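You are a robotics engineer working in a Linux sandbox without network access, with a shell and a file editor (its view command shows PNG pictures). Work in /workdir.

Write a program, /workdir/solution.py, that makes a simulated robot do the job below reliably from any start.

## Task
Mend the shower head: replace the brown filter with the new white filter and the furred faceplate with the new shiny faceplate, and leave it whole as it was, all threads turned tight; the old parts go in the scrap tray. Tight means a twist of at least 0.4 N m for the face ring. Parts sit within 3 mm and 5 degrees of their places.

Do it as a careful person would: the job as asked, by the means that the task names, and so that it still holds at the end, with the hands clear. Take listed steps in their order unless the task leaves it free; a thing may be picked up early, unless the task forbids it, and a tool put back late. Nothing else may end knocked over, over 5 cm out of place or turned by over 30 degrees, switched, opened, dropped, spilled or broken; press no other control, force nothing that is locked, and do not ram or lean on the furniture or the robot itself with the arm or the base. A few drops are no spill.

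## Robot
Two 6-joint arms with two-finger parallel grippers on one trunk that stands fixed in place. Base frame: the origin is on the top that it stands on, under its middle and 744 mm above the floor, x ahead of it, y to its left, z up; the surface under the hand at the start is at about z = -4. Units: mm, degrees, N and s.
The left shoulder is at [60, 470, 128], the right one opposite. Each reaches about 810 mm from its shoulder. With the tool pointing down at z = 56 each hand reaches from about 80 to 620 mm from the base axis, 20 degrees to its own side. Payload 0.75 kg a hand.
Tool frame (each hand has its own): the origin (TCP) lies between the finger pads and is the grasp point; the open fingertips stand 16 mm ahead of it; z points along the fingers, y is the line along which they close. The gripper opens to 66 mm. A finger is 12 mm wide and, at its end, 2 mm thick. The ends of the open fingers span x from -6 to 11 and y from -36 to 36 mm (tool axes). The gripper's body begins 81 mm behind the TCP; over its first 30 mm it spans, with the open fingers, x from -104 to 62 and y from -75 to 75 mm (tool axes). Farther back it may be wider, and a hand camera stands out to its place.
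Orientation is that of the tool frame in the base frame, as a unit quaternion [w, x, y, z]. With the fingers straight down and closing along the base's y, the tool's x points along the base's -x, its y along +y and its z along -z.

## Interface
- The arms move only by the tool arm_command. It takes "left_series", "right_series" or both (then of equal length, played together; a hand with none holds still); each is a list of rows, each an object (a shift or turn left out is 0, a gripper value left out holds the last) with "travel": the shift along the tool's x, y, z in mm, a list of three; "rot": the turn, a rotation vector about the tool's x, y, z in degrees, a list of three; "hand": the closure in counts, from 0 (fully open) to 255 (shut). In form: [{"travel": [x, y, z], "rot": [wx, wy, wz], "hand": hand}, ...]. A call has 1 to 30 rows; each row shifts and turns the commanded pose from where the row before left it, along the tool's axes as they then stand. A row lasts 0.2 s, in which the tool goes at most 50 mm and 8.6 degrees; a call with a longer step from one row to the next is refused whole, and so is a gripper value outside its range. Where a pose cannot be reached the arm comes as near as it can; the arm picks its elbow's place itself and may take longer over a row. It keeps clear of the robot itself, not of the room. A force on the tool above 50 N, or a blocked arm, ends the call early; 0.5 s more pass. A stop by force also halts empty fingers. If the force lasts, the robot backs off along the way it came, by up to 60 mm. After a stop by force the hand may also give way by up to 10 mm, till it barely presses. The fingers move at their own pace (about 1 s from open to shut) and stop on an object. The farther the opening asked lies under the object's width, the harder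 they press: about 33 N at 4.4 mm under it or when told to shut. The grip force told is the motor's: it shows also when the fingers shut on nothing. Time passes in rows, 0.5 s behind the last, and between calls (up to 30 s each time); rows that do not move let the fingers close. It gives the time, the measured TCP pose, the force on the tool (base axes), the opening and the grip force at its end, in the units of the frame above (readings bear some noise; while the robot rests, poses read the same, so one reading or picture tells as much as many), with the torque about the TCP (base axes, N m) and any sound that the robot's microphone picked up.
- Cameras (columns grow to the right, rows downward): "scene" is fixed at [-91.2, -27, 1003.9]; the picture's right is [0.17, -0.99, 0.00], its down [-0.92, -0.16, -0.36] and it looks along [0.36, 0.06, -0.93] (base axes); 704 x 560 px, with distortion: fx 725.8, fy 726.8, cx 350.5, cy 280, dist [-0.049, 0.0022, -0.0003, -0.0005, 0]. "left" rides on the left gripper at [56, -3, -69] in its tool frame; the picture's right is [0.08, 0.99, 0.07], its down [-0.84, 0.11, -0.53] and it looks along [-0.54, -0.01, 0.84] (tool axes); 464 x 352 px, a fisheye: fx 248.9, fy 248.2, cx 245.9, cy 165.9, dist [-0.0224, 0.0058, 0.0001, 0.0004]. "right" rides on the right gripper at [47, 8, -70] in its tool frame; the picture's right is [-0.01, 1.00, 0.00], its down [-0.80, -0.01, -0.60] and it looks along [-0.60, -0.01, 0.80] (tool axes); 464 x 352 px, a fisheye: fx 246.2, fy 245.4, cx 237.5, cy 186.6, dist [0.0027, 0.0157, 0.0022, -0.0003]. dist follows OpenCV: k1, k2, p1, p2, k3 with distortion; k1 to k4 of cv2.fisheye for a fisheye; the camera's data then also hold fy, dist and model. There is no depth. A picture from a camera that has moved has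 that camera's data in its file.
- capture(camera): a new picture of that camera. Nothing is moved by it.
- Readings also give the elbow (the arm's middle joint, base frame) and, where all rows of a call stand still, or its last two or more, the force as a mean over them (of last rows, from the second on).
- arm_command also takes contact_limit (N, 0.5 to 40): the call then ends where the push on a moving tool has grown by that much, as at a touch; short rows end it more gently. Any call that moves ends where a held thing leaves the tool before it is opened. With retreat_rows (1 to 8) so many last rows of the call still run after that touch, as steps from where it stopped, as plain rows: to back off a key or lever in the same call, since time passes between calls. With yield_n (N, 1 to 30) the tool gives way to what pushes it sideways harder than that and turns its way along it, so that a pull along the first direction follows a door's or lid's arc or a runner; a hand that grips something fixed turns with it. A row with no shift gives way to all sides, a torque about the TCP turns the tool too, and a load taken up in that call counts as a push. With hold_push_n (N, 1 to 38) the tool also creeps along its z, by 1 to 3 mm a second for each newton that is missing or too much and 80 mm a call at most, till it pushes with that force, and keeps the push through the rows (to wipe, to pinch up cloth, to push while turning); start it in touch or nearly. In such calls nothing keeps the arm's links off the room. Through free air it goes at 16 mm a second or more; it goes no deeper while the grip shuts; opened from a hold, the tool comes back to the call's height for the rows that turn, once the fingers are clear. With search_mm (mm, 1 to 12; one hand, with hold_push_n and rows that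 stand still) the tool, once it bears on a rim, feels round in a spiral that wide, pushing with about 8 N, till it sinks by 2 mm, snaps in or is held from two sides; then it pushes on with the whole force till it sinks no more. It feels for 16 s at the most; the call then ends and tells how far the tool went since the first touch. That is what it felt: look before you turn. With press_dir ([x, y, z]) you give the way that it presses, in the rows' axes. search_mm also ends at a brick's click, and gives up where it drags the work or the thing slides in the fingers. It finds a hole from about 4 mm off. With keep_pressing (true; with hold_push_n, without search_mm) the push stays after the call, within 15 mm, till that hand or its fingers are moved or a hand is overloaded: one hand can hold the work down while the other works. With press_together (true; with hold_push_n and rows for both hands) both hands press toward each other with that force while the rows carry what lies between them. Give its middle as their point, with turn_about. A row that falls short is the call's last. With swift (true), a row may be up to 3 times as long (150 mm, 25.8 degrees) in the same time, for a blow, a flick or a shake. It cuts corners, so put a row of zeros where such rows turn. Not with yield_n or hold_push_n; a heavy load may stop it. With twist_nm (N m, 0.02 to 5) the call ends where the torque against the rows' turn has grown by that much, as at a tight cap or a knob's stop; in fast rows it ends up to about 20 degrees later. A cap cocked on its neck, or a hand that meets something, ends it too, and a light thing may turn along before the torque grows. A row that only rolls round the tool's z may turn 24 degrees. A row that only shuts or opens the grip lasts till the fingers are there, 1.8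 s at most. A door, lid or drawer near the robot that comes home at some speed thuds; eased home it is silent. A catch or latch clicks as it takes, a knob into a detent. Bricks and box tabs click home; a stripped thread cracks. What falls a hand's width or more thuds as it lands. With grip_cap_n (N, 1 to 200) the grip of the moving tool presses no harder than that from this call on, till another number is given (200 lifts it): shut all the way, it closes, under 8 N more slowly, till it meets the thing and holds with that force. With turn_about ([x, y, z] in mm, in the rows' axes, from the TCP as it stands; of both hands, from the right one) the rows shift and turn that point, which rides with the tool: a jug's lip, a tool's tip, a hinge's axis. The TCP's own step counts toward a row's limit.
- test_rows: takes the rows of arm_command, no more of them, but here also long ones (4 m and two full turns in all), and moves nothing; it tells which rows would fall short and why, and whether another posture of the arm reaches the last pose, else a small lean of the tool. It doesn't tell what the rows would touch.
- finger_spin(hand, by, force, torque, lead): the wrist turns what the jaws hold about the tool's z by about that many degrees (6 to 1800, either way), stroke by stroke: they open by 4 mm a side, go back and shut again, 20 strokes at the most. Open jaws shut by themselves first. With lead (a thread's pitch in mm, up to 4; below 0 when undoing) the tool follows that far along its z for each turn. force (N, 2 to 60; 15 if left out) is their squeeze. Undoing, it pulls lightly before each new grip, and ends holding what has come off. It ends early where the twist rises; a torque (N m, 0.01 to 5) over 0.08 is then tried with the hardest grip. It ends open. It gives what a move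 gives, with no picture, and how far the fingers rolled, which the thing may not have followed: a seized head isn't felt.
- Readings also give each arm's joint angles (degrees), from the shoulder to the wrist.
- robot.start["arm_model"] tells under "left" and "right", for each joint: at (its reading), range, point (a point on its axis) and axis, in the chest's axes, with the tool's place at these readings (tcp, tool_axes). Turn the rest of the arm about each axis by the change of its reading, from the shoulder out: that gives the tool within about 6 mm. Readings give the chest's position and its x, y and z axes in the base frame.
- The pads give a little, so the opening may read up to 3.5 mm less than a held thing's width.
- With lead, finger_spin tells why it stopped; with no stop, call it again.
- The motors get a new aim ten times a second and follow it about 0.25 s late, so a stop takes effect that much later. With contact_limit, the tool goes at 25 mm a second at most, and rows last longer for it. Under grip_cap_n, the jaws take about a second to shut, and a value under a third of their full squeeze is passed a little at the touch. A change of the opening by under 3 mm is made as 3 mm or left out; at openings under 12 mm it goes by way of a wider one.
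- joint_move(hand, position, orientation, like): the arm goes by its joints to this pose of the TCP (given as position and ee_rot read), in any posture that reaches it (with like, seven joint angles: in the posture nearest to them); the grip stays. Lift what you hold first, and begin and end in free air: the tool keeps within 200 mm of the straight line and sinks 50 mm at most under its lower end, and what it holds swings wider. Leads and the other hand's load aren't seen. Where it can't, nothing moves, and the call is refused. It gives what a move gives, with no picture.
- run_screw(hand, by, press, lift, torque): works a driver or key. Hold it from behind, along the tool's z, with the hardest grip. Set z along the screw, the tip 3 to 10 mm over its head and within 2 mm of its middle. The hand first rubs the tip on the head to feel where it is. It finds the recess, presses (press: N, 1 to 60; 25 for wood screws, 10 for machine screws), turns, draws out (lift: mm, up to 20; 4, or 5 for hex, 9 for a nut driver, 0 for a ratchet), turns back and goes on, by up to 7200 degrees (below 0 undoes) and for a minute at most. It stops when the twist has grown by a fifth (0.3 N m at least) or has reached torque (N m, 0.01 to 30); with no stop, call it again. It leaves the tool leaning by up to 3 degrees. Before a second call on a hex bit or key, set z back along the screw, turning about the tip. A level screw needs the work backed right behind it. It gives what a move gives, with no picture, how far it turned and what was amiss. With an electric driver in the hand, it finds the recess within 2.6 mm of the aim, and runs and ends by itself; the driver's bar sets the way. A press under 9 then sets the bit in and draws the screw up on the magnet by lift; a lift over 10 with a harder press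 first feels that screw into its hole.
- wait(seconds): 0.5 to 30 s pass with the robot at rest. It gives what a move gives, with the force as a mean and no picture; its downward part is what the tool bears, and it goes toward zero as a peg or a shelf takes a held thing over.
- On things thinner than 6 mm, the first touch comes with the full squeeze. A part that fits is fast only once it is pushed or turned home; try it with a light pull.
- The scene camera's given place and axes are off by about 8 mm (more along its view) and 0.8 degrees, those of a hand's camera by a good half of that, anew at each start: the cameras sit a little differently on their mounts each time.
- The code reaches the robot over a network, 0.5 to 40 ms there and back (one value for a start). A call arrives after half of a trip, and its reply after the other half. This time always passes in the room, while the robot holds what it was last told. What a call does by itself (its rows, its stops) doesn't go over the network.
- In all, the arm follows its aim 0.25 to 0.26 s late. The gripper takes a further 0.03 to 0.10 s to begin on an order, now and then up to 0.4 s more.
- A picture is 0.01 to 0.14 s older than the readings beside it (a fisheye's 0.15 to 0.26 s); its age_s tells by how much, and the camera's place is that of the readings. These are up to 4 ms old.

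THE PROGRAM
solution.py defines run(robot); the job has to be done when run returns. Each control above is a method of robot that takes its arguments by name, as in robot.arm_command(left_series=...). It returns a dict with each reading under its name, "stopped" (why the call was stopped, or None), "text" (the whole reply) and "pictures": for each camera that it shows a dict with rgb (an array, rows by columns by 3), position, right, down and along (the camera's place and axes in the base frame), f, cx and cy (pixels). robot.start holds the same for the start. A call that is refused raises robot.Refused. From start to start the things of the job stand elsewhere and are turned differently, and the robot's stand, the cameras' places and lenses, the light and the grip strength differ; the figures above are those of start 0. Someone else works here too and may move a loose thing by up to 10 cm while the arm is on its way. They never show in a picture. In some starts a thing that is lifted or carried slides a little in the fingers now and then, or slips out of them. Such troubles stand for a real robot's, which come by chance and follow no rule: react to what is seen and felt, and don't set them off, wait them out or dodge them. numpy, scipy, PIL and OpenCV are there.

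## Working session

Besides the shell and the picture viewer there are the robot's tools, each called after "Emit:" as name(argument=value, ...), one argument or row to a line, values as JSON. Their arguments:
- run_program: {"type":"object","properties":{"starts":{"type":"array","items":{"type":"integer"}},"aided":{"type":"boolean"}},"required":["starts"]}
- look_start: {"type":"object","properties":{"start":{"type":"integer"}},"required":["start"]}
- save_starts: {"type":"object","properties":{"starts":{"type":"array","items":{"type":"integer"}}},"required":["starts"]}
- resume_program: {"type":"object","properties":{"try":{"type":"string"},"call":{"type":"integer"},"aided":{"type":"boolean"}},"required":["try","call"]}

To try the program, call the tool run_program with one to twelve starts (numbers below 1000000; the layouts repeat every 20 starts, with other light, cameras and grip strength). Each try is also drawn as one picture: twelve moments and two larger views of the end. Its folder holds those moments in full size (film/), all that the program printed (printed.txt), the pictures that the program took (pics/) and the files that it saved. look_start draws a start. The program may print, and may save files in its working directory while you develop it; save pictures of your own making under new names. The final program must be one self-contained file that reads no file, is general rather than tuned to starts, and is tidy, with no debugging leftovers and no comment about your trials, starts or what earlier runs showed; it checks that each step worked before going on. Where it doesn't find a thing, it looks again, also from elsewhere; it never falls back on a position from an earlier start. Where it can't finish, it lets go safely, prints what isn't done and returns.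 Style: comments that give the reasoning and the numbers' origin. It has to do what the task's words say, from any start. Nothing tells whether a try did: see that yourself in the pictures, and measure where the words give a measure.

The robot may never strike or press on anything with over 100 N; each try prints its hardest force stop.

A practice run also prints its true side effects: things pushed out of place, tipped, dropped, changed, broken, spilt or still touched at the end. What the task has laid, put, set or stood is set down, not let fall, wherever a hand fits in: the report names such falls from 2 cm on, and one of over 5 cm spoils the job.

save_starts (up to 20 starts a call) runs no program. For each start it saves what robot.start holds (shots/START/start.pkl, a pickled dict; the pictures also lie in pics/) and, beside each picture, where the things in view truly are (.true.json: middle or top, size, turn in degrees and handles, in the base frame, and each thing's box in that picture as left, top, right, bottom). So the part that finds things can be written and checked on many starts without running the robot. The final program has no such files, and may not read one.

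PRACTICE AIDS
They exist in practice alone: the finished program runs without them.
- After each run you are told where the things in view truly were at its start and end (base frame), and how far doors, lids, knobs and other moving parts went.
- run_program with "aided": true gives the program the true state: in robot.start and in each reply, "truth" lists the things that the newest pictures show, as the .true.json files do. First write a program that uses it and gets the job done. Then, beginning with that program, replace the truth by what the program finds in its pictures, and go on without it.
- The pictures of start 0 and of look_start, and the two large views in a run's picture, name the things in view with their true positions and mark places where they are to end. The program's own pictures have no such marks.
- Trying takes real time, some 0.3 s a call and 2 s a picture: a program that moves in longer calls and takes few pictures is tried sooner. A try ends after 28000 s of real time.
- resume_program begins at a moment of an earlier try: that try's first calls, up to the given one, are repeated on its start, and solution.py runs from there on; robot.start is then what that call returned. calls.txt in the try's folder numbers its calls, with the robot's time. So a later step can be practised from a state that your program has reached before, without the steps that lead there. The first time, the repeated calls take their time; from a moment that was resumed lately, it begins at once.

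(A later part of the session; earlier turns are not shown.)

```bash
cd /workdir && cat mk.sh && wc -l src/*.py && cat src/p0.py src/p2.py
```

```text
#!/bin/bash
cd /workdir; cat src/p0.py src/p2.py src/p1.py src/p[3-9].py dev/logw.py "$@" > solution.py
python3 dev/names.py
   64 src/p0.py
  256 src/p1.py
  404 src/p2.py
   49 src/p3.py
  376 src/p4.py
  479 src/p5.py
 1628 total
from typing import NamedTuple

import cv2
import numpy as np
from scipy import ndimage
from scipy.optimize import least_squares
from scipy.spatial import cKDTree
from scipy.spatial.transform import Rotation

inv = np.linalg.inv
norm = np.linalg.norm
UP = np.array([0.0, 0.0, 1.0])
FINGERS_DOWN = np.diag([-1.0, 1.0, -1.0])


def rot(vector):
    """Rotation matrix of a rotation vector in degrees."""
    return cv2.Rodrigues(np.radians(np.asarray(vector, float)))[0]


def rotvec(matrix):
    return np.degrees(Rotation.from_matrix(matrix).as_rotvec())


def frame(axes=np.eye(3), origin=(0, 0, 0)):
    pose = np.eye(4)
    pose[:3, :3], pose[:3, 3] = axes, origin
    return pose


def shift(vector):
    return frame(origin=vector)


def nudge(six):
    """Pose of a shift and a rotation vector."""
    return frame(rot(six[3:6]), six[:3])


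def apply(pose, points):
    return np.asarray(points, float) @ pose[:3, :3].T + pose[:3, 3]


def apart(goal, pose):
    """Shift and turn, in base axes, that lead from pose to goal."""
    return np.r_[goal[:3, 3] - pose[:3, 3], rotvec(goal[:3, :3] @ pose[:3, :3].T)]


def unit(vector):
    return vector / (norm(vector, axis=-1, keepdims=True) + 1e-12)


def bearing(vector):
    return np.degrees(np.arctan2(vector[1], vector[0]))


def tilt(pose):
    """Angle between a pose's z and the vertical."""
    return np.degrees(np.arccos(np.clip(pose[2, 2], -1, 1)))


def eased(count):
    """Shares of a way in so many steps, slow at both ends."""
    return (1 - np.cos(np.pi * np.arange(1, count + 1) / count)) / 2


def camera_pose(data):
    axes = np.transpose([data["right"], data["down"], data["along"]])
    return frame(Rotation.from_matrix(axes).as_matrix(), data["position"])


def sample(image, pixels, how=cv2.INTER_CUBIC):
    pixels = np.asarray(pixels, np.float32)
    return cv2.remap(image, pixels[..., 0], pixels[..., 1], how, borderMode=cv2.BORDER_REPLICATE)


class Picture:
    def __init__(self, data):
        self.pose = camera_pose(data)
        self.focal = np.array([data["f"], data.get("fy", data["f"])])
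        self.centre = np.array([data["cx"], data["cy"]])
        self.dist = np.r_[data.get("dist", []), np.zeros(5)]
        self.fisheye = data.get("model") == "fisheye"
        rgb = np.asarray(data["rgb"], np.float32)
        self.rgb = rgb
        self.blind = np.ones(rgb.shape[:2], np.uint8)
        self.blind[3:-3, 3:-3] = 0
        some = rgb[:len(rgb) // 2 if self.fisheye else None].reshape(-1, 3)[::7]
        greyish = some[(some.min(1) > 50) & (some.max(1) < 225) & (np.ptp(some, axis=1) < 0.25 * some.max(1))]
        self.colour = rgb / (np.median(greyish, axis=0) if len(greyish) > 100 else np.float32(128))
        red, green, blue = np.moveaxis(self.colour, 2, 0)
        self.light = self.colour.mean(2)
        bluish = (blue - red) / (blue + red + 0.2)
        reddish = (red - green) / (red + green + 0.2)
        self.tones = {
            "navy": ramp(bluish, 0, 0.2),
            "steel": ramp(bluish, 0.2, 0),
            "black": ramp(self.colour.max(2), 0.8, 0.4),
            "dark": ramp(self.colour.max(2), 1.0, 0.1),
            "cream": (ramp(red, 0.5, 1.3) + ramp(bluish, 0, -0.06)) / 2 * ramp(reddish, 0.16, 0.08),
            "blue": ramp(bluish, 0.15, 0.4) * ramp(blue, 0.4, 1.0),
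            "red": ramp(reddish, 0.2, 0.35),
            "brown": ramp((green - blue) / (green + blue + 0.2), 0.11, 0.25) * ramp(reddish, 0.35, 0.25),
        }
        steep = ndimage.gaussian_gradient_magnitude(np.log(self.light + 0.2), 0.8)
        plain = ramp(np.abs(bluish), 0.2, 0.1) * ramp(np.abs(reddish), 0.2, 0.1)
        self.tones["speckled"] = ramp(ndimage.maximum_filter(steep, 3), 0.025, 0.06) * plain * ramp(
            ndimage.median_filter(self.light, 5), 0.35, 0.55)

    def pixels(self, points):
        """Pixels of points given in the camera's frame (OpenCV's two lens models)."""
        x, y, z = np.moveaxis(np.asarray(points, float), -1, 0)
        k = self.dist
        if self.fisheye:
            radius = np.hypot(x, y) + 1e-9
            angle = np.arctan2(radius, z)
            a2 = np.minimum(angle, 1.5) ** 2
            gain = angle * (1 + a2 * (k[0] + a2 * (k[1] + a2 * (k[2] + a2 * k[3])))) / radius
            u, v = x * gain, y * gain
        else:
            x, y = x / np.maximum(z, 1e-3), y / np.maximum(z, 1e-3)
            r2 = np.minimum(x * x + y * y, 2)
            gain = 1 + r2 * (k[0] + r2 * (k[1] + r2 * k[4]))
            u = x * gain + 2 * k[2] * x * y + k[3] * (r2 + 2 * x * x)
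            v = y * gain + k[2] * (r2 + 2 * y * y) + 2 * k[3] * x * y
        return np.stack([u, v], -1) * self.focal + self.centre

    def project(self, points):
        return self.pixels(apply(inv(self.pose), points))

    def shows(self, pixels):
        column, row = np.moveaxis(np.clip(pixels, 0, np.array(self.blind.shape[::-1]) - 1).round().astype(int), -1, 0)
        return self.blind[row, column] == 0

    def plan_view(self, image, z):
        pixels = self.project(GRID + UP * z)
        return sample(image, pixels, cv2.INTER_LINEAR) * self.shows(pixels)

    def shadow(self, cloud):
        """Mask of what a cloud of points, some 10 mm apart, covers."""
        mask = np.zeros(self.blind.shape, np.uint8)
        points = apply(inv(self.pose), cloud)
        points = points[points[:, 2] > 20]
        for (column, row), distance in zip(self.pixels(points), norm(points, axis=1)):
            cv2.circle(mask, (int(column), int(row)), int(9 * self.focal[0] / distance) + 1, 1, -1)
        return mask

    def mask_fingers(self, tool, width):
        for side in (-1, 1):
            corners = (FINGER_SHADOW + [0, width / 2, 0]) * [1, side, 1]
            border = np.vstack([np.linspace(a, b, 12) for a, b in zip(corners, np.roll(corners, -1, 0))])
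            polygon = self.pixels(apply(tool, border)).round().astype(np.int32)
            cv2.fillPoly(self.blind, [polygon], 1)
            cv2.polylines(self.blind, [polygon], True, 1, 7)

    def dark_spots(self, near, within, radius):
        depth = ndimage.gaussian_laplace(self.light, max(radius, 0.8)) * max(radius, 0.8) ** 2
        peaks = (depth == ndimage.maximum_filter(depth, 3)) & (depth > 0.06) & (self.blind == 0)
        row, column = np.nonzero(peaks)
        spots = np.c_[column, row].astype(float)
        for axis, (down, right) in enumerate(((0, 1), (1, 0))):
            before, at, after = (depth[row + i * down, column + i * right] for i in (-1, 0, 1))
            spots[:, axis] += 0.5 * (before - after) / (before - 2 * at + after - 1e-9)
        return spots[norm(spots - near, axis=1) < within]

    def edges(self, pixels, normals, tones, reach):
        offsets = np.arange(-reach - 2, reach + 2.1, 0.5)
        lines = pixels[:, None] + normals[:, None] * offsets[:, None]

        def slope(image, chosen, blur):
            return 2 * ndimage.gaussian_filter1d(sample(image, lines[chosen]), blur, axis=1, order=1, mode="nearest")

        score = norm(slope(self.colour, slice(None), 1.4), axis=2)
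        for tone in set(tones) & set(self.tones):
            chosen = tones == tone
            score[chosen] = np.sqrt(score[chosen] * np.maximum(-slope(self.tones[tone], chosen, 3), 0))
        peak = (score == ndimage.maximum_filter1d(score, 3, axis=1)) & (np.abs(offsets) <= reach)
        rows = np.arange(len(pixels))
        best = np.clip((score * peak * np.exp(-0.35 * (offsets / reach) ** 2)).argmax(1), 1, len(offsets) - 2)
        before, at, after = (score[rows, best + i] for i in (-1, 0, 1))
        offset = offsets[best] + 0.5 * np.clip(0.5 * (before - after) / (before - 2 * at + after - 1e-9), -1, 1)
        return pixels + normals * offset[:, None], peak[rows, best] & (at > 0.03)


def ramp(value, zero, one):
    return np.clip((value - zero) / (one - zero), 0, 1)


FINGER_EDGES = np.array([[[12.85, 13.9, -12], [7.3, 1.68, 16]],
                         [[7.3, 0.09, 16], [-2.55, 0.03, 16]],
                         [[-2.55, 0.03, 16], [-15.43, 3.6, -20]]])
FINGER_SHADOW = np.array([[22, 75, -40], [17, 25, -27], [14.5, 17.5, -20], [7.3, 1.7, 16], [7.3, 0, 16], [-2.6, 0, 16],
                          [-37, 9.5, -80], [-37, 75, -80]])


def circle(radius, z, count, centre=(0, 0)):
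    """Points of a level circle and its tangents."""
    angle = np.arange(count) * 2 * np.pi / count
    cos, sin, zero = np.cos(angle), np.sin(angle), np.zeros(count)
    return np.c_[centre[0] + radius * cos, centre[1] + radius * sin, zero + z], np.c_[-sin, cos, zero]


class Drum(NamedTuple):
    radius: float
    low: float
    high: float
    tone: str = ""
    centre: tuple = (0, 0)

    def raised(self, height):
        return self._replace(low=self.low + height, high=self.high + height)

    def outline(self, eye):
        points, tangents = circle(self.radius, 0, int(2 * self.radius) + 2, self.centre)
        toward = eye[:2] - self.centre
        near = (points[:, :2] - self.centre) @ toward > self.radius ** 2
        top, bottom = near != (eye[2] > self.high), near == (eye[2] > self.low)
        tangents *= np.where(near, 1, -1)[:, None]
        points = np.vstack([points[top] + UP * self.high, points[bottom] + UP * self.low])
        tangents = np.vstack([-tangents[top], tangents[bottom]])
        if norm(toward) > 1.1 * self.radius:
            for side in (-1, 1):
                angle = np.radians(bearing(toward)) + side * np.arccos(self.radius / norm(toward))
                x, y = self.centre + self.radius * np.array([np.cos(angle), np.sin(angle)])
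                flank = np.array([[x, y, z] for z in np.arange(self.low + 2, self.high - 2, 3.5)]).reshape(-1, 3)
                points, tangents = np.vstack([points, flank]), np.vstack([tangents, 0 * flank + side * UP])
        return points, tangents

    def hides(self, points, eye, margin):
        ray, start = eye - points, points[:, :2] - self.centre
        ends = (np.array([[self.low], [self.high]]) - points[:, 2]) / (ray[:, 2] + 1e-9)
        enter, leave = np.maximum(ends.min(0), 0), np.minimum(ends.max(0), 1)
        nearest = np.clip(-(start * ray[:, :2]).sum(1) / ((ray[:, :2] ** 2).sum(1) + 1e-9), enter, leave)
        return (leave > enter + 1e-4) & (norm(start + nearest[:, None] * ray[:, :2], axis=1) < self.radius + margin)


class Bore(NamedTuple):
    low_radius: float
    low: float
    high_radius: float
    high: float
    tone: str

    def outline(self, eye):
        ends, found = [(self.low_radius, self.low), (self.high_radius, self.high)], []
        for (radius, z), (other_radius, other_z) in (ends, ends[::-1]):
            points, tangents = circle(radius, z, int(2 * radius) + 2)
            crossing = points + (eye - points) * (other_z - z) / (eye[2] - z + 1e-9)
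            through = norm(crossing[:, :2], axis=1) < other_radius
            shown = through | ((eye[2] - z) * (z - other_z) > 0)
            found.append((points[shown], (tangents * np.where(through, -1, 1)[:, None])[shown]))
        return [np.vstack(column) for column in zip(*found)]

    def hides(self, points, eye, margin):
        return np.zeros(len(points), bool)


class Slab(NamedTuple):
    half_x: float
    half_y: float
    high: float
    tone: str

    def outline(self, eye):
        points, tangents = [], []
        for out in np.array([[1, 0], [0, 1], [-1, 0], [0, -1]]):
            along = np.array([-out[1], out[0]])
            z = 0 if eye[:2] @ out > np.abs(out) @ self[:2] else self.high
            points += [[*((out + along * share) * self[:2]), z] for share in np.linspace(-0.92, 0.92, 20)]
            tangents += [[*along, 0]] * 20
        return np.array(points), np.array(tangents)

    def hides(self, points, eye, margin):
        return np.zeros(len(points), bool)


class Shape:
    def __init__(self, *pieces, enough=0.5):
        self.pieces, self.enough = pieces, enough
        self.height = max(piece.high for piece in pieces)

    def under(self, other, height):
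        return Shape(*self.pieces, *(piece.raised(height) for piece in other.pieces if isinstance(piece, Drum)))

    def hides(self, points, eye):
        return np.any([piece.hides(points, eye, 1.5) for piece in self.pieces], axis=0)

    def outline(self, eye):
        found = []
        for piece in self.pieces:
            if piece.tone:
                points, tangents = piece.outline(eye)
                hidden = np.zeros(len(points), bool)
                for other in self.pieces:
                    if other is not piece and not isinstance(piece, Bore):
                        hidden |= other.hides(points, eye, 1.0 if isinstance(piece, Slab) else -0.1)
                    if other.tone == piece.tone and isinstance(piece, Drum) and other.high == piece.low:
                        hidden |= other.hides(points, 2 * points - eye, -0.1)
                found.append((points[~hidden], tangents[~hidden], np.full((~hidden).sum(), piece.tone)))
        return [np.concatenate(column) for column in zip(*found)]

    def match(self, picture, placed, reach, covered):
        points, tangents, tones = self.outline(apply(inv(placed), picture.pose[:3, 3]))
        pixels = picture.project(apply(placed, points))
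        along = unit(picture.project(apply(placed, points + 0.1 * tangents)) - pixels)
        keep = picture.shows(pixels) & ~covered(apply(placed, points))
        if not keep.any():
            return points[:0], pixels[:0], pixels[:0], 0
        normals = along[keep] @ [[0, 1], [-1, 0]]
        targets, found = picture.edges(pixels[keep], normals, tones[keep], reach)
        return points[keep][found], normals[found], targets[found], keep.sum()


class Fingers(Shape):
    height = 0

    def __init__(self, width):
        self.width = width

    def outline(self, eye):
        points, tangents = [], []
        for side in (-1, 1):
            for (a, b), count in zip((FINGER_EDGES + [0, self.width / 2, 0]) * [1, side, 1], (16, 8, 16)):
                points += [a + share * (b - a) for share in np.linspace(0.12, 0.88, count)]
                tangents += [side * unit(b - a)] * count
        return np.array(points), np.array(tangents), np.full(len(points), "black")


class Perforated(Shape):
    HOLES = np.vstack([circle(4.95 * ring, 20, max(1, 6 * ring))[0] for ring in range(4)])

    def match(self, picture, placed, reach, covered):
        if placed[2, 2] < 0.5:
            return super().match(picture, placed, reach, covered)
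        holes = self.HOLES
        pixels = picture.project(apply(placed, holes))
        spacing = norm(pixels[1:7] - pixels[0], axis=1).mean()
        spots = picture.dark_spots(pixels[0], 3.5 * spacing + reach, spacing / 7)
        if len(spots) < 10:
            return holes[:0], pixels[:0], pixels[:0], 0
        tree, best = cKDTree(spots), -1
        slides = np.vstack([[0, 0], spots[norm(spots - pixels[0], axis=1) < 1.5 * reach] - pixels[0]])
        for turn in range(0, 60, 2):
            turned = self.HOLES @ rot(UP * turn).T
            tried = picture.project(apply(placed, turned)) + slides[:, None]
            scores = np.exp(-(4 * tree.query(tried)[0] / spacing) ** 2).sum(1)
            if scores.max() > best:
                best, holes, pixels = scores.max(), turned, tried[scores.argmax()]
        shown = picture.shows(pixels) & ~covered(apply(placed, holes))
        distance, nearest = tree.query(pixels)
        found = shown & (distance < 0.4 * spacing)
        return (np.repeat(holes[found], 2, 0), np.tile(np.eye(2), (found.sum(), 1)),
                np.repeat(spots[nearest[found]], 2, 0), 2 * shown.sum())


class Sighting(NamedTuple):
    pose: np.ndarray
    share: float
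    count: int

    @property
    def score(self):
        """Points that fit, less half of those that do not."""
        return self.count * (1.5 - 0.5 / max(self.share, 0.1))


def fit(picture, shape, guess, size, spread, reach=8, cover=(), axes=np.eye(3)):
    pivot, scale = frame(axes, apply(guess, UP * shape.height * size)), np.diag([size, size, size, 1])
    eye = picture.pose[:3, 3]

    def posed(x):
        return pivot @ nudge(x) @ inv(pivot) @ guess

    def covered(points):
        hidden = np.zeros(len(points), bool)
        for other, pose in cover:
            hidden |= other.hides(apply(inv(pose @ scale), points), apply(inv(pose @ scale), eye))
        return hidden

    def misses(x):
        return ((picture.project(apply(posed(x) @ scale, points)) - targets) * normals).sum(1)

    x, prior = np.zeros(6), np.diag(np.asarray(spread, float) ** -2)
    reaches = [r for r in (30, 20, 13, 8, 5, 3) if r <= reach] + [2, 2]
    for reach in reaches:
        points, normals, targets, expected = shape.match(picture, posed(x) @ scale, reach, covered)
        if len(points) < 8:
            return Sighting(guess, 0.0, 0)
        for softness in (reach / 2, reach / 3, reach / 4, reach / 4):
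            miss = misses(x)
            jacobian = np.transpose([(misses(x + 0.01 * e) - miss) / 0.01 for e in np.eye(6)])
            weighted = jacobian.T / (1 + (miss / softness) ** 2) / (reach / 2) ** 2
            x = x - np.linalg.solve(weighted @ jacobian + prior, weighted @ miss + prior @ x)
    count = int((np.abs(misses(x)) < 1).sum())
    DRAW(picture, apply(posed(x) @ scale, points), targets, count / expected, posed(x), size)
    return Sighting(posed(x), count / expected, count)


STAND = Shape(Slab(39.9, 59.8, 8, "navy"),
              *(Drum(4.58, 8, 11.5, "steel", (x, y)) for x in (-28, 28) for y in (-47.8, 47.8)),
              Drum(27, 8, 26), Drum(25, 50, 93.65))
RING = Shape(Drum(28.45, 0, 16, "dark"), Bore(25.2, 3, 21.4, 16, "dark"), enough=0.4)
OLD_PLATE = Shape(Drum(24.5, 0, 2.5, "cream"), Drum(20.7, 2.5, 20, "cream"))
NEW_PLATE = Perforated(Drum(24.6, 0, 2.5, "any"), Drum(20.8, 2.5, 20, "any"), Bore(18.5, 0, 0, 1, "any"), enough=0.87)
NEW_FILTER = Shape(Drum(16.55, 0, 3, "blue"), Drum(16.2, 3, 42.3), Drum(16.55, 42.3, 54.3, "blue"))
OLD_FILTER = Shape(Drum(16.55, 0, 54.3, "brown"))
RIM, RING_SEAT, FILTER_SEAT = 93.65, 84.55, 53.5
OLD_HEAD = STAND.under(RING, RING_SEAT).under(Shape(Drum(20.8, 6.9, 20, "cream")), RIM)


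CELL = 2.5
GRID = np.stack(np.meshgrid(np.arange(-90, 620, CELL), np.arange(-520, 520, CELL), [0], indexing="ij"), -1)[:, :, 0]
WORKTOP = ((np.abs(GRID[..., 0] - 230) < 260) & (np.abs(GRID[..., 1]) < np.where(GRID[..., 0] < 175, 362, 460))
           & (norm(GRID, axis=2) > 65))


def disc_mean(view, outer, inner=-1):
    distance = CELL * norm(np.mgrid[-24:25, -24:25], axis=0)
    kernel = ((distance <= outer) & (distance > inner)).astype(np.float32)
    return np.maximum(cv2.filter2D(view.astype(np.float32), -1, kernel / kernel.sum(), borderType=cv2.BORDER_CONSTANT), 0)


def peaks(score, least):
    found = []
    while score.max() > least and len(found) < 4:
        found.append(GRID[np.unravel_index(score.argmax(), score.shape)])
        DBG(score.max())
        score = score * (norm(GRID - found[-1], axis=2) > 50)
    return found


def largest_patch(mask):
    labels, count = ndimage.label(ndimage.binary_opening(mask, iterations=2))
    return labels == 1 + np.bincount(labels.ravel(), minlength=2)[1:].argmax()


def spot_heads(picture, table):
    cream, black, navy = (picture.plan_view(picture.tones[tone], table + z) for tone, z in (("cream", 113), ("black", 98), ("navy", 8)))
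    score = disc_mean(cream, 16) * disc_mean(black, 29, 22) * disc_mean(navy, 60, 30) * (norm(GRID, axis=2) > 90)
    return [spot + UP * table for spot in peaks(score, 0.04)]


def red_cells(picture, table):
    return np.all([picture.plan_view(picture.tones["red"], table + z) > 0.5 for z in (6, 28)], axis=0)


def spot_tray(picture, table):
    cells = GRID[largest_patch(red_cells(picture, table))]
    if len(cells) < 1000:
        return None
    centre, (length, width), yaw = cv2.minAreaRect(cells[:, :2].astype(np.float32))
    return frame(rot(UP * (yaw + 90 * (width > length))), [*centre, table]), np.sort([length, width])[::-1] / 2


def spot_leaflet(picture, table):
    red, green, blue = (picture.plan_view(picture.colour[..., i], table) for i in range(3))
    printed = (disc_mean(picture.plan_view(picture.tones["speckled"], table), 55) > 0.13) & (GRID[..., 0] > 280)
    white = np.percentile((red * printed)[GRID[..., 0] > 350], 98)
    paper = printed & (np.minimum(red, 1.08 * green) > max(0.85 * white, 1.15)) & (blue < 1.03 * red)
    paper = ndimage.binary_closing(ndimage.binary_opening(paper), iterations=3)
    labels = ndimage.label(paper)[0]
    cells = GRID[paper & (np.bincount(labels.ravel())[labels] > 450)]
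    if len(cells) < 1000:
        return None
    hull = cv2.convexHull(cells[:, :2].astype(np.float32))[:, 0]
    foot = np.vstack([np.linspace(a, b, int(norm(b - a) / 10) + 2) for a, b in zip(hull, np.roll(hull, -1, 0))
                      if a[1] - b[1] > 0.5 * norm(b - a)])
    return np.vstack([np.c_[foot, 0 * foot[:, 0]] + [0.72 * z, 0, table + z] for z in range(0, 300, 10)])
```

```bash
cd /workdir && cat src/p1.py src/p3.py
```

```text
class Trouble(Exception):
    """A step did not work."""


class Arm:
    JOINTS = [0, 1, 3, 4, 5, 6]
    STIFFNESS = np.array([0.75, 4.45, 3.75, 0.35, 1.3, 0.18])
    FRICTION = np.array([0.29, 0.05, 0.48, 0.13, 0.1, 0.37])
    SAG = np.array([0, 0.23, -0.55, 0.03, 0, 0])
    DROOP = np.array([0, 0.158, 0, 0, 0.12, 0])

    def __init__(self, robot, side):
        self.robot, self.side = robot, side
        model = robot.start["arm_model"][side]
        chest = np.array(robot.start["chest position"])
        self.q_model = np.array(model["at"])[self.JOINTS]
        self.limits = np.array(model["range"])[self.JOINTS]
        self.points = np.array(model["point"])[self.JOINTS] + chest
        self.axes = unit(np.array(model["axis"])[self.JOINTS])
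        self.tool_model = frame(Rotation.from_matrix(np.transpose(model["tool_axes"])).as_matrix(), model["tcp"] + chest)
        self.shoulder = self.points[1]
        self.bias = np.zeros(6)
        self.load = None
        self.sag, self.friction = self.SAG.copy(), self.FRICTION.copy()
        self.read(robot.start)
        self.command = self.told
        self.mount = inv(self.told) @ camera_pose(robot.start["pictures"][side])
        self.told_mount = self.mount

    def chain(self, q):
        """Tool pose and Jacobian (per degree) at the joint angles q."""
        link, axes, points = np.eye(4), [], []
        for axis, point, turn in zip(self.axes, self.points, q - self.q_model):
            axes.append(link[:3, :3] @ axis)
            points.append(apply(link, point))
            turned = rot(axis * turn)
            link = link @ frame(turned, point - turned @ point)
        pose = link @ self.tool_model
        return pose, np.hstack([np.radians(np.cross(axes, pose[:3, 3] - points)), axes]).T

    def forward(self, q):
        return self.chain(q)[0]

    def inverse(self, goal, seed):
        """Joint angles near seed that reach goal, or None."""
        q = np.array(seed, float)
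        for _ in range(25):
            pose, jacobian = self.chain(q)
            miss = apart(goal, pose)
            if np.abs(miss).max() < 1e-3:
                return q
            step = np.linalg.lstsq(jacobian, miss, rcond=None)[0]
            q += step * min(1, 20 / np.abs(step).max())
        return None

    def solve(self, goal, bend=26):
        out = goal[:3, 3] - 200 * goal[:3, 2] - self.shoulder
        q = np.array([bearing(out) * self.axes[0, 2], 20, 70, 0, 90, 0])
        q[5] = rotvec(self.forward(q)[:3, :3].T @ goal[:3, :3])[2] * (self.axes[5] @ self.tool_model[:3, 2])
        q = self.inverse(goal, q)
        if q is not None:
            if np.cos(np.radians(q[3])) < 0:
                q[3:] = q[3:] * [1, -1, 1] + [180, 0, 180]
            q = self.inverse(goal, (q + 180) % 360 - 180)
        if q is None or (q < self.limits[:, 0] + 7).any() or (q > self.limits[:, 1] - 7).any() or q[2] < bend:
            return None
        return q

    def stance(self, position, lean=0.0, turn=0.0):
        heading = bearing(position - self.shoulder) + turn
        return frame(rot(UP * heading) @ rot([0, -lean, 0]) @ FINGERS_DOWN, position)

    def within_reach(self, pose):
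        across = unit(np.cross(pose[:3, 3] - self.shoulder, UP))
        for lean in sorted(range(-45, 61, 3), key=abs):
            q = self.solve(frame(rot(across * lean) @ pose[:3, :3], pose[:3, 3]))
            if q is not None:
                return q
        raise Trouble(f"the {self.side} arm cannot reach {pose[:3, 3].round()}")

    def read(self, reply):
        self.reply = reply
        w, x, y, z = reply[self.side + "_ee_rot"]
        self.told = frame(Rotation.from_quat([x, y, z, w]).as_matrix(), reply[self.side + "_position"])
        angles = np.array(reply[self.side + "_joint angles"])[self.JOINTS]
        solved = self.inverse(self.told, angles)
        self.motors = angles if solved is None else solved
        self.width = reply[self.side + "_grip_width"]
        self.force = np.array(reply.get(self.side + "_mean force", reply[self.side + "_wrist_force"]))
        self.twist = -np.dot(reply[self.side + "_torque"], self.told[:3, 2])
        return reply

    @property
    def q(self):
        return self.motors + self.bias

    @property
    def pose(self):
        return self.forward(self.q)

    def lag(self):
        aim = self.inverse(self.command, self.motors)
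        return np.zeros(6) if aim is None else aim - self.motors

    def lead(self, q, sense):
        droop = self.DROOP * self.chain(q)[1][2]
        return self.sag + droop + sense * np.maximum(self.friction + np.abs(droop) / 2, 0.05)

    def strain(self, q, force):
        return force @ np.degrees(self.chain(q)[1][:3]) / 1000 / self.STIFFNESS

    def regain_command(self):
        reply = self.reply
        self.command = self.told
        self.read(self.robot.joint_move(hand=self.side, position=reply[self.side + "_position"],
                                        orientation=reply[self.side + "_ee_rot"], like=reply[self.side + "_joint angles"]))

    def play(self, poses, opening=None, rest=2, **options):
        rows = []
        for pose in poses:
            way = apart(pose, self.command)
            for remaining in range(int(max(norm(way[:3]) / 45, norm(way[3:]) / 8.3)) + 1, 0, -1):
                step = inv(self.command) @ pose
                travel, turn = (step[:3, 3] / remaining).round(1), (rotvec(step[:3, :3]) / remaining).round(2)
                rows.append({"travel": travel.tolist(), "rot": turn.tolist()})
                self.command = self.command @ frame(rot(turn), travel)
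        rows += [{"travel": [0, 0, 0]} for _ in range(rest)]
        if opening is not None:
            rows[0]["hand"] = int(np.clip(round(255 * (1 - opening / 66)), 0, 255))
        for chunk in np.array_split(rows, (len(rows) + 29) // 30):
            self.read(self.robot.arm_command(**{self.side + "_series": list(chunk)}, **options))
            stopped = self.reply["stopped"]
            if self.load and self.width < 8:
                raise Trouble(f"the {self.load.name} has left the fingers")
            if stopped and "torque grew" in stopped:
                self.regain_command()
                return False
            if stopped:
                raise Trouble(stopped)
        return True

    def follow(self, path, free=True, boost=0.0, newtons=0.0, **options):
        aim, sense, run, poses = self.q, np.zeros(6), np.zeros(6), []
        for q in path:
            move = np.where(np.abs(q - aim) > 0.03, q - aim, 0)
            run = np.where(move * sense < 0, 0, run) + np.abs(move)
            aim, sense = aim + move, np.where(move, np.sign(move), sense)
            poses.append(self.forward(aim - self.bias + self.lead(aim, sense) + sense * boost + self.strain(aim, UP * -newtons)))
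        self.play(poses, **options)
        if free:
            short = np.clip(aim - self.q, -0.4, 0.4) * (run > 1)
            self.sag += 0.25 * short
            self.friction += 0.1 * short * sense

    def swing(self, q_goal, **options):
        miss = apart(self.forward(q_goal), self.pose)
        count = int(max(norm(miss[:3]) / 22, norm(miss[3:]) / 5, np.abs(q_goal - self.q).max() / 5)) + 2
        path = self.q + np.outer(eased(count), q_goal - self.q)
        for q, share in zip(path, eased(count)):
            pose, jacobian = self.chain(q)
            sag = max(self.pose[2, 3] + share * miss[2] - pose[2, 3], 0)
            q[1] += sag / jacobian[2, 1]
        return self.follow(path, **options)

    def trace(self, poses, **options):
        path = [self.q]
        for pose in poses:
            path.append(self.inverse(pose, path[-1]))
            if path[-1] is None:
                raise Trouble(f"the {self.side} arm cannot reach {pose[:3, 3].round()}")
        self.follow(path[1:], **options)

    def glide(self, goal, step=6, **options):
        pose = self.pose
        miss = apart(goal, pose)
        shares = eased(int(max(norm(miss[:3]) / step, norm(miss[3:]) / 5)) + 2)
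        self.trace([frame(rot(miss[3:] * share) @ pose[:3, :3], pose[:3, 3] + miss[:3] * share) for share in shares], **options)

    def settle(self, goal, across=0.5, height=1.0):
        allowed, boosts = np.array([across, across, height, 1.0, 1.0, 3.0]), np.zeros((2, 6))

        def worst(miss):
            return max(norm(miss[:2]), np.abs(miss[2:]).max())

        for i in range(24):
            before = self.q
            pose, jacobian = self.chain(before)
            miss, jacobian = apart(goal, pose) / allowed, jacobian / allowed[:, None]
            if worst(miss) < max(1, i / 6):
                if i > 9: LOG('   settle', i, apart(goal, self.pose))
                return
            for joints in ([0], [4], [1], [0, 4], [3, 4], [0, 1, 4], [0, 2, 4], [0, 1, 2, 4], list(range(6))):
                step = np.zeros(6)
                step[joints] = np.linalg.lstsq(jacobian[:, joints], miss, rcond=None)[0]
                if worst(miss - jacobian @ step) < 0.75:
                    break
            way = (step > 0).astype(int), np.arange(6)
            self.follow([before + step], boost=boosts[way])
            short = (before + step - self.q) * np.sign(step)
            boosts[way] = np.clip(boosts[way] + np.clip(short / 2, -0.2, 0.1), -0.3, 0.8)
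        raise Trouble(f"the {self.side} hand does not get to its place")

    def feel_down(self, goal, slack):
        """Lower the tool to goal; where it is held up by more than slack, circle ever wider till it sinks."""
        self.glide(goal, step=3, free=False)
        for radius in (1.5, 3):
            height = self.pose[2, 3] - goal[2, 3]
            if height > slack:
                self.trace([shift(point) @ goal for point in circle(radius, height - 4.5, 27)[0]], free=False)
                self.glide(goal, step=3, free=False)
                LOG('  orbit', radius, height, apart(self.pose, goal)[:3])
        return self.pose[2, 3] - goal[2, 3] < slack

    def push_down(self, goal):
        """Push the tool straight down toward goal, harder whenever it stalls; tells how far above it stays."""
        newtons, height = 0, self.pose[2, 3] - goal[2, 3]
        while height > 2 and newtons < 25:
            self.glide(shift(UP * max(height - 6, -2)) @ goal, step=3, free=False, newtons=newtons)
            before, height = height, self.pose[2, 3] - goal[2, 3]
            LOG('  push', newtons, apart(self.pose, goal)[:3], self.force[2])
            newtons += 3 * (height > before - 3)
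        self.press(0)
        return height

    def correct(self, offset):
        self.bias = self.bias + np.linalg.lstsq(self.chain(self.q)[1], np.r_[offset, 0, 0, 0], rcond=1e-3)[0]

    def press(self, newtons, aside=0.0):
        strain = self.strain(self.q, aside - UP * newtons)
        before, after = self.lag(), self.lead(self.q, np.sign(strain) * [0, 1, 0, 0, 0, 0]) + strain
        count = int(2 * np.abs(after - before).max()) + 2
        return self.play([self.forward(self.motors + before + share * (after - before)) for share in eased(count)])

    def roll(self, degrees, pace, lead=0.0, **options):
        count = int(abs(degrees) / pace) + 1
        step = np.array([0, 0, lead * degrees / 360, 0, 0, degrees]) / count
        return self.play([self.command @ nudge(step * (i + 1)) for i in range(count)], **options)

    def grip(self, opening, **options):
        if abs(opening - self.width) > 1:
            self.play([], opening=opening, rest=int(abs(opening - self.width) / 12) + 4, **options)

    def shut(self):
        self.grip(0, grip_cap_n=10)
        self.grip(0, grip_cap_n=200)

    def look(self):
        picture = Picture(self.robot.capture(camera=self.side)["pictures"][self.side])
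        motors = self.inverse(picture.pose @ inv(self.told_mount), self.motors)
        if motors is not None:
            self.motors = motors
        picture.pose = self.pose @ self.mount
        picture.mask_fingers(inv(self.mount), self.width)
        return picture


def box_cloud(low, high):
    """Points on the faces of a box, at most 12 mm apart."""
    grid = np.stack(np.meshgrid(*(np.linspace(a, b, int((b - a) / 12) + 2) for a, b in zip(low, high))), -1).reshape(-1, 3)
    return grid[((grid == low) | (grid == high)).any(1)]


def drum_cloud(radius, low, high):
    heights = np.linspace(low, high, int((high - low) / 10) + 2)
    return np.vstack([circle(radius, z, int(radius * 0.7))[0] for z in heights] + [circle(radius / 2, high, 6)[0]])


HAND_BODY = np.vstack([box_cloud((-35, -77, -98), (30, 77, -70)),  # rail
                       box_cloud((35, -20, -92), (62, 20, -68)),  # camera
                       box_cloud((-113, -26, -135), (0, 26, -95)),  # bracket
                       drum_cloud(35, -230, -98)])  # wrist


def hand_cloud(opening):
    tip, root = np.array([[-2.5, 0, 16], [7.3, 2, 16]]), np.array([[-27, 4, -50], [27, 29, -50]])
    finger = np.vstack([box_cloud(*(tip + share * (root - tip))) for share in np.linspace(0, 1.15, 9)])
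    finger = np.unique(finger, axis=0) + [0, opening / 2, 0]
    return np.vstack([HAND_BODY, finger, finger * [1, -1, 1]])


MAST = np.vstack([drum_cloud(55, -10, 45), drum_cloud(40, 45, 100), apply(frame(rot([0, -16, 0]), UP * 90), drum_cloud(22, 0, 400))])
ARM_FEET = np.vstack([cloud + [60, side * 470, 0] for side in (-1, 1)
                      for cloud in (box_cloud((-102, -102, 0), (102, 102, 10)), drum_cloud(85, 10, 70))])


class Part:
    def __init__(self, name, shape, tone, diameter, tips, seat=0.0, overlap=0.0, waist=0.0, mark=0.0, cant=0.0):
        self.name, self.shape, self.tone = name, shape, tone
        self.diameter, self.tips, self.seat, self.overlap, self.waist = diameter, tips, seat, overlap, waist
        self.mark, self.cant = mark, cant
        drums = [piece for piece in shape.pieces if isinstance(piece, Drum)]
        self.radius = max(drum.radius for drum in drums)
        self.cloud = np.vstack([drum_cloud(drum.radius, drum.low, drum.high) + [*drum.centre, 0] for drum in drums])
        self.pose = None
        self.in_hand = None

    def matches(self, seen):
        return seen.count > 12 and seen.share > (0.55 if quarters(seen.pose) else self.shape.enough)


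def quarters(pose):
    """0 for a part that stands upright, 1 on its side, 2 upside down."""
    return round(tilt(pose) / 90)
```

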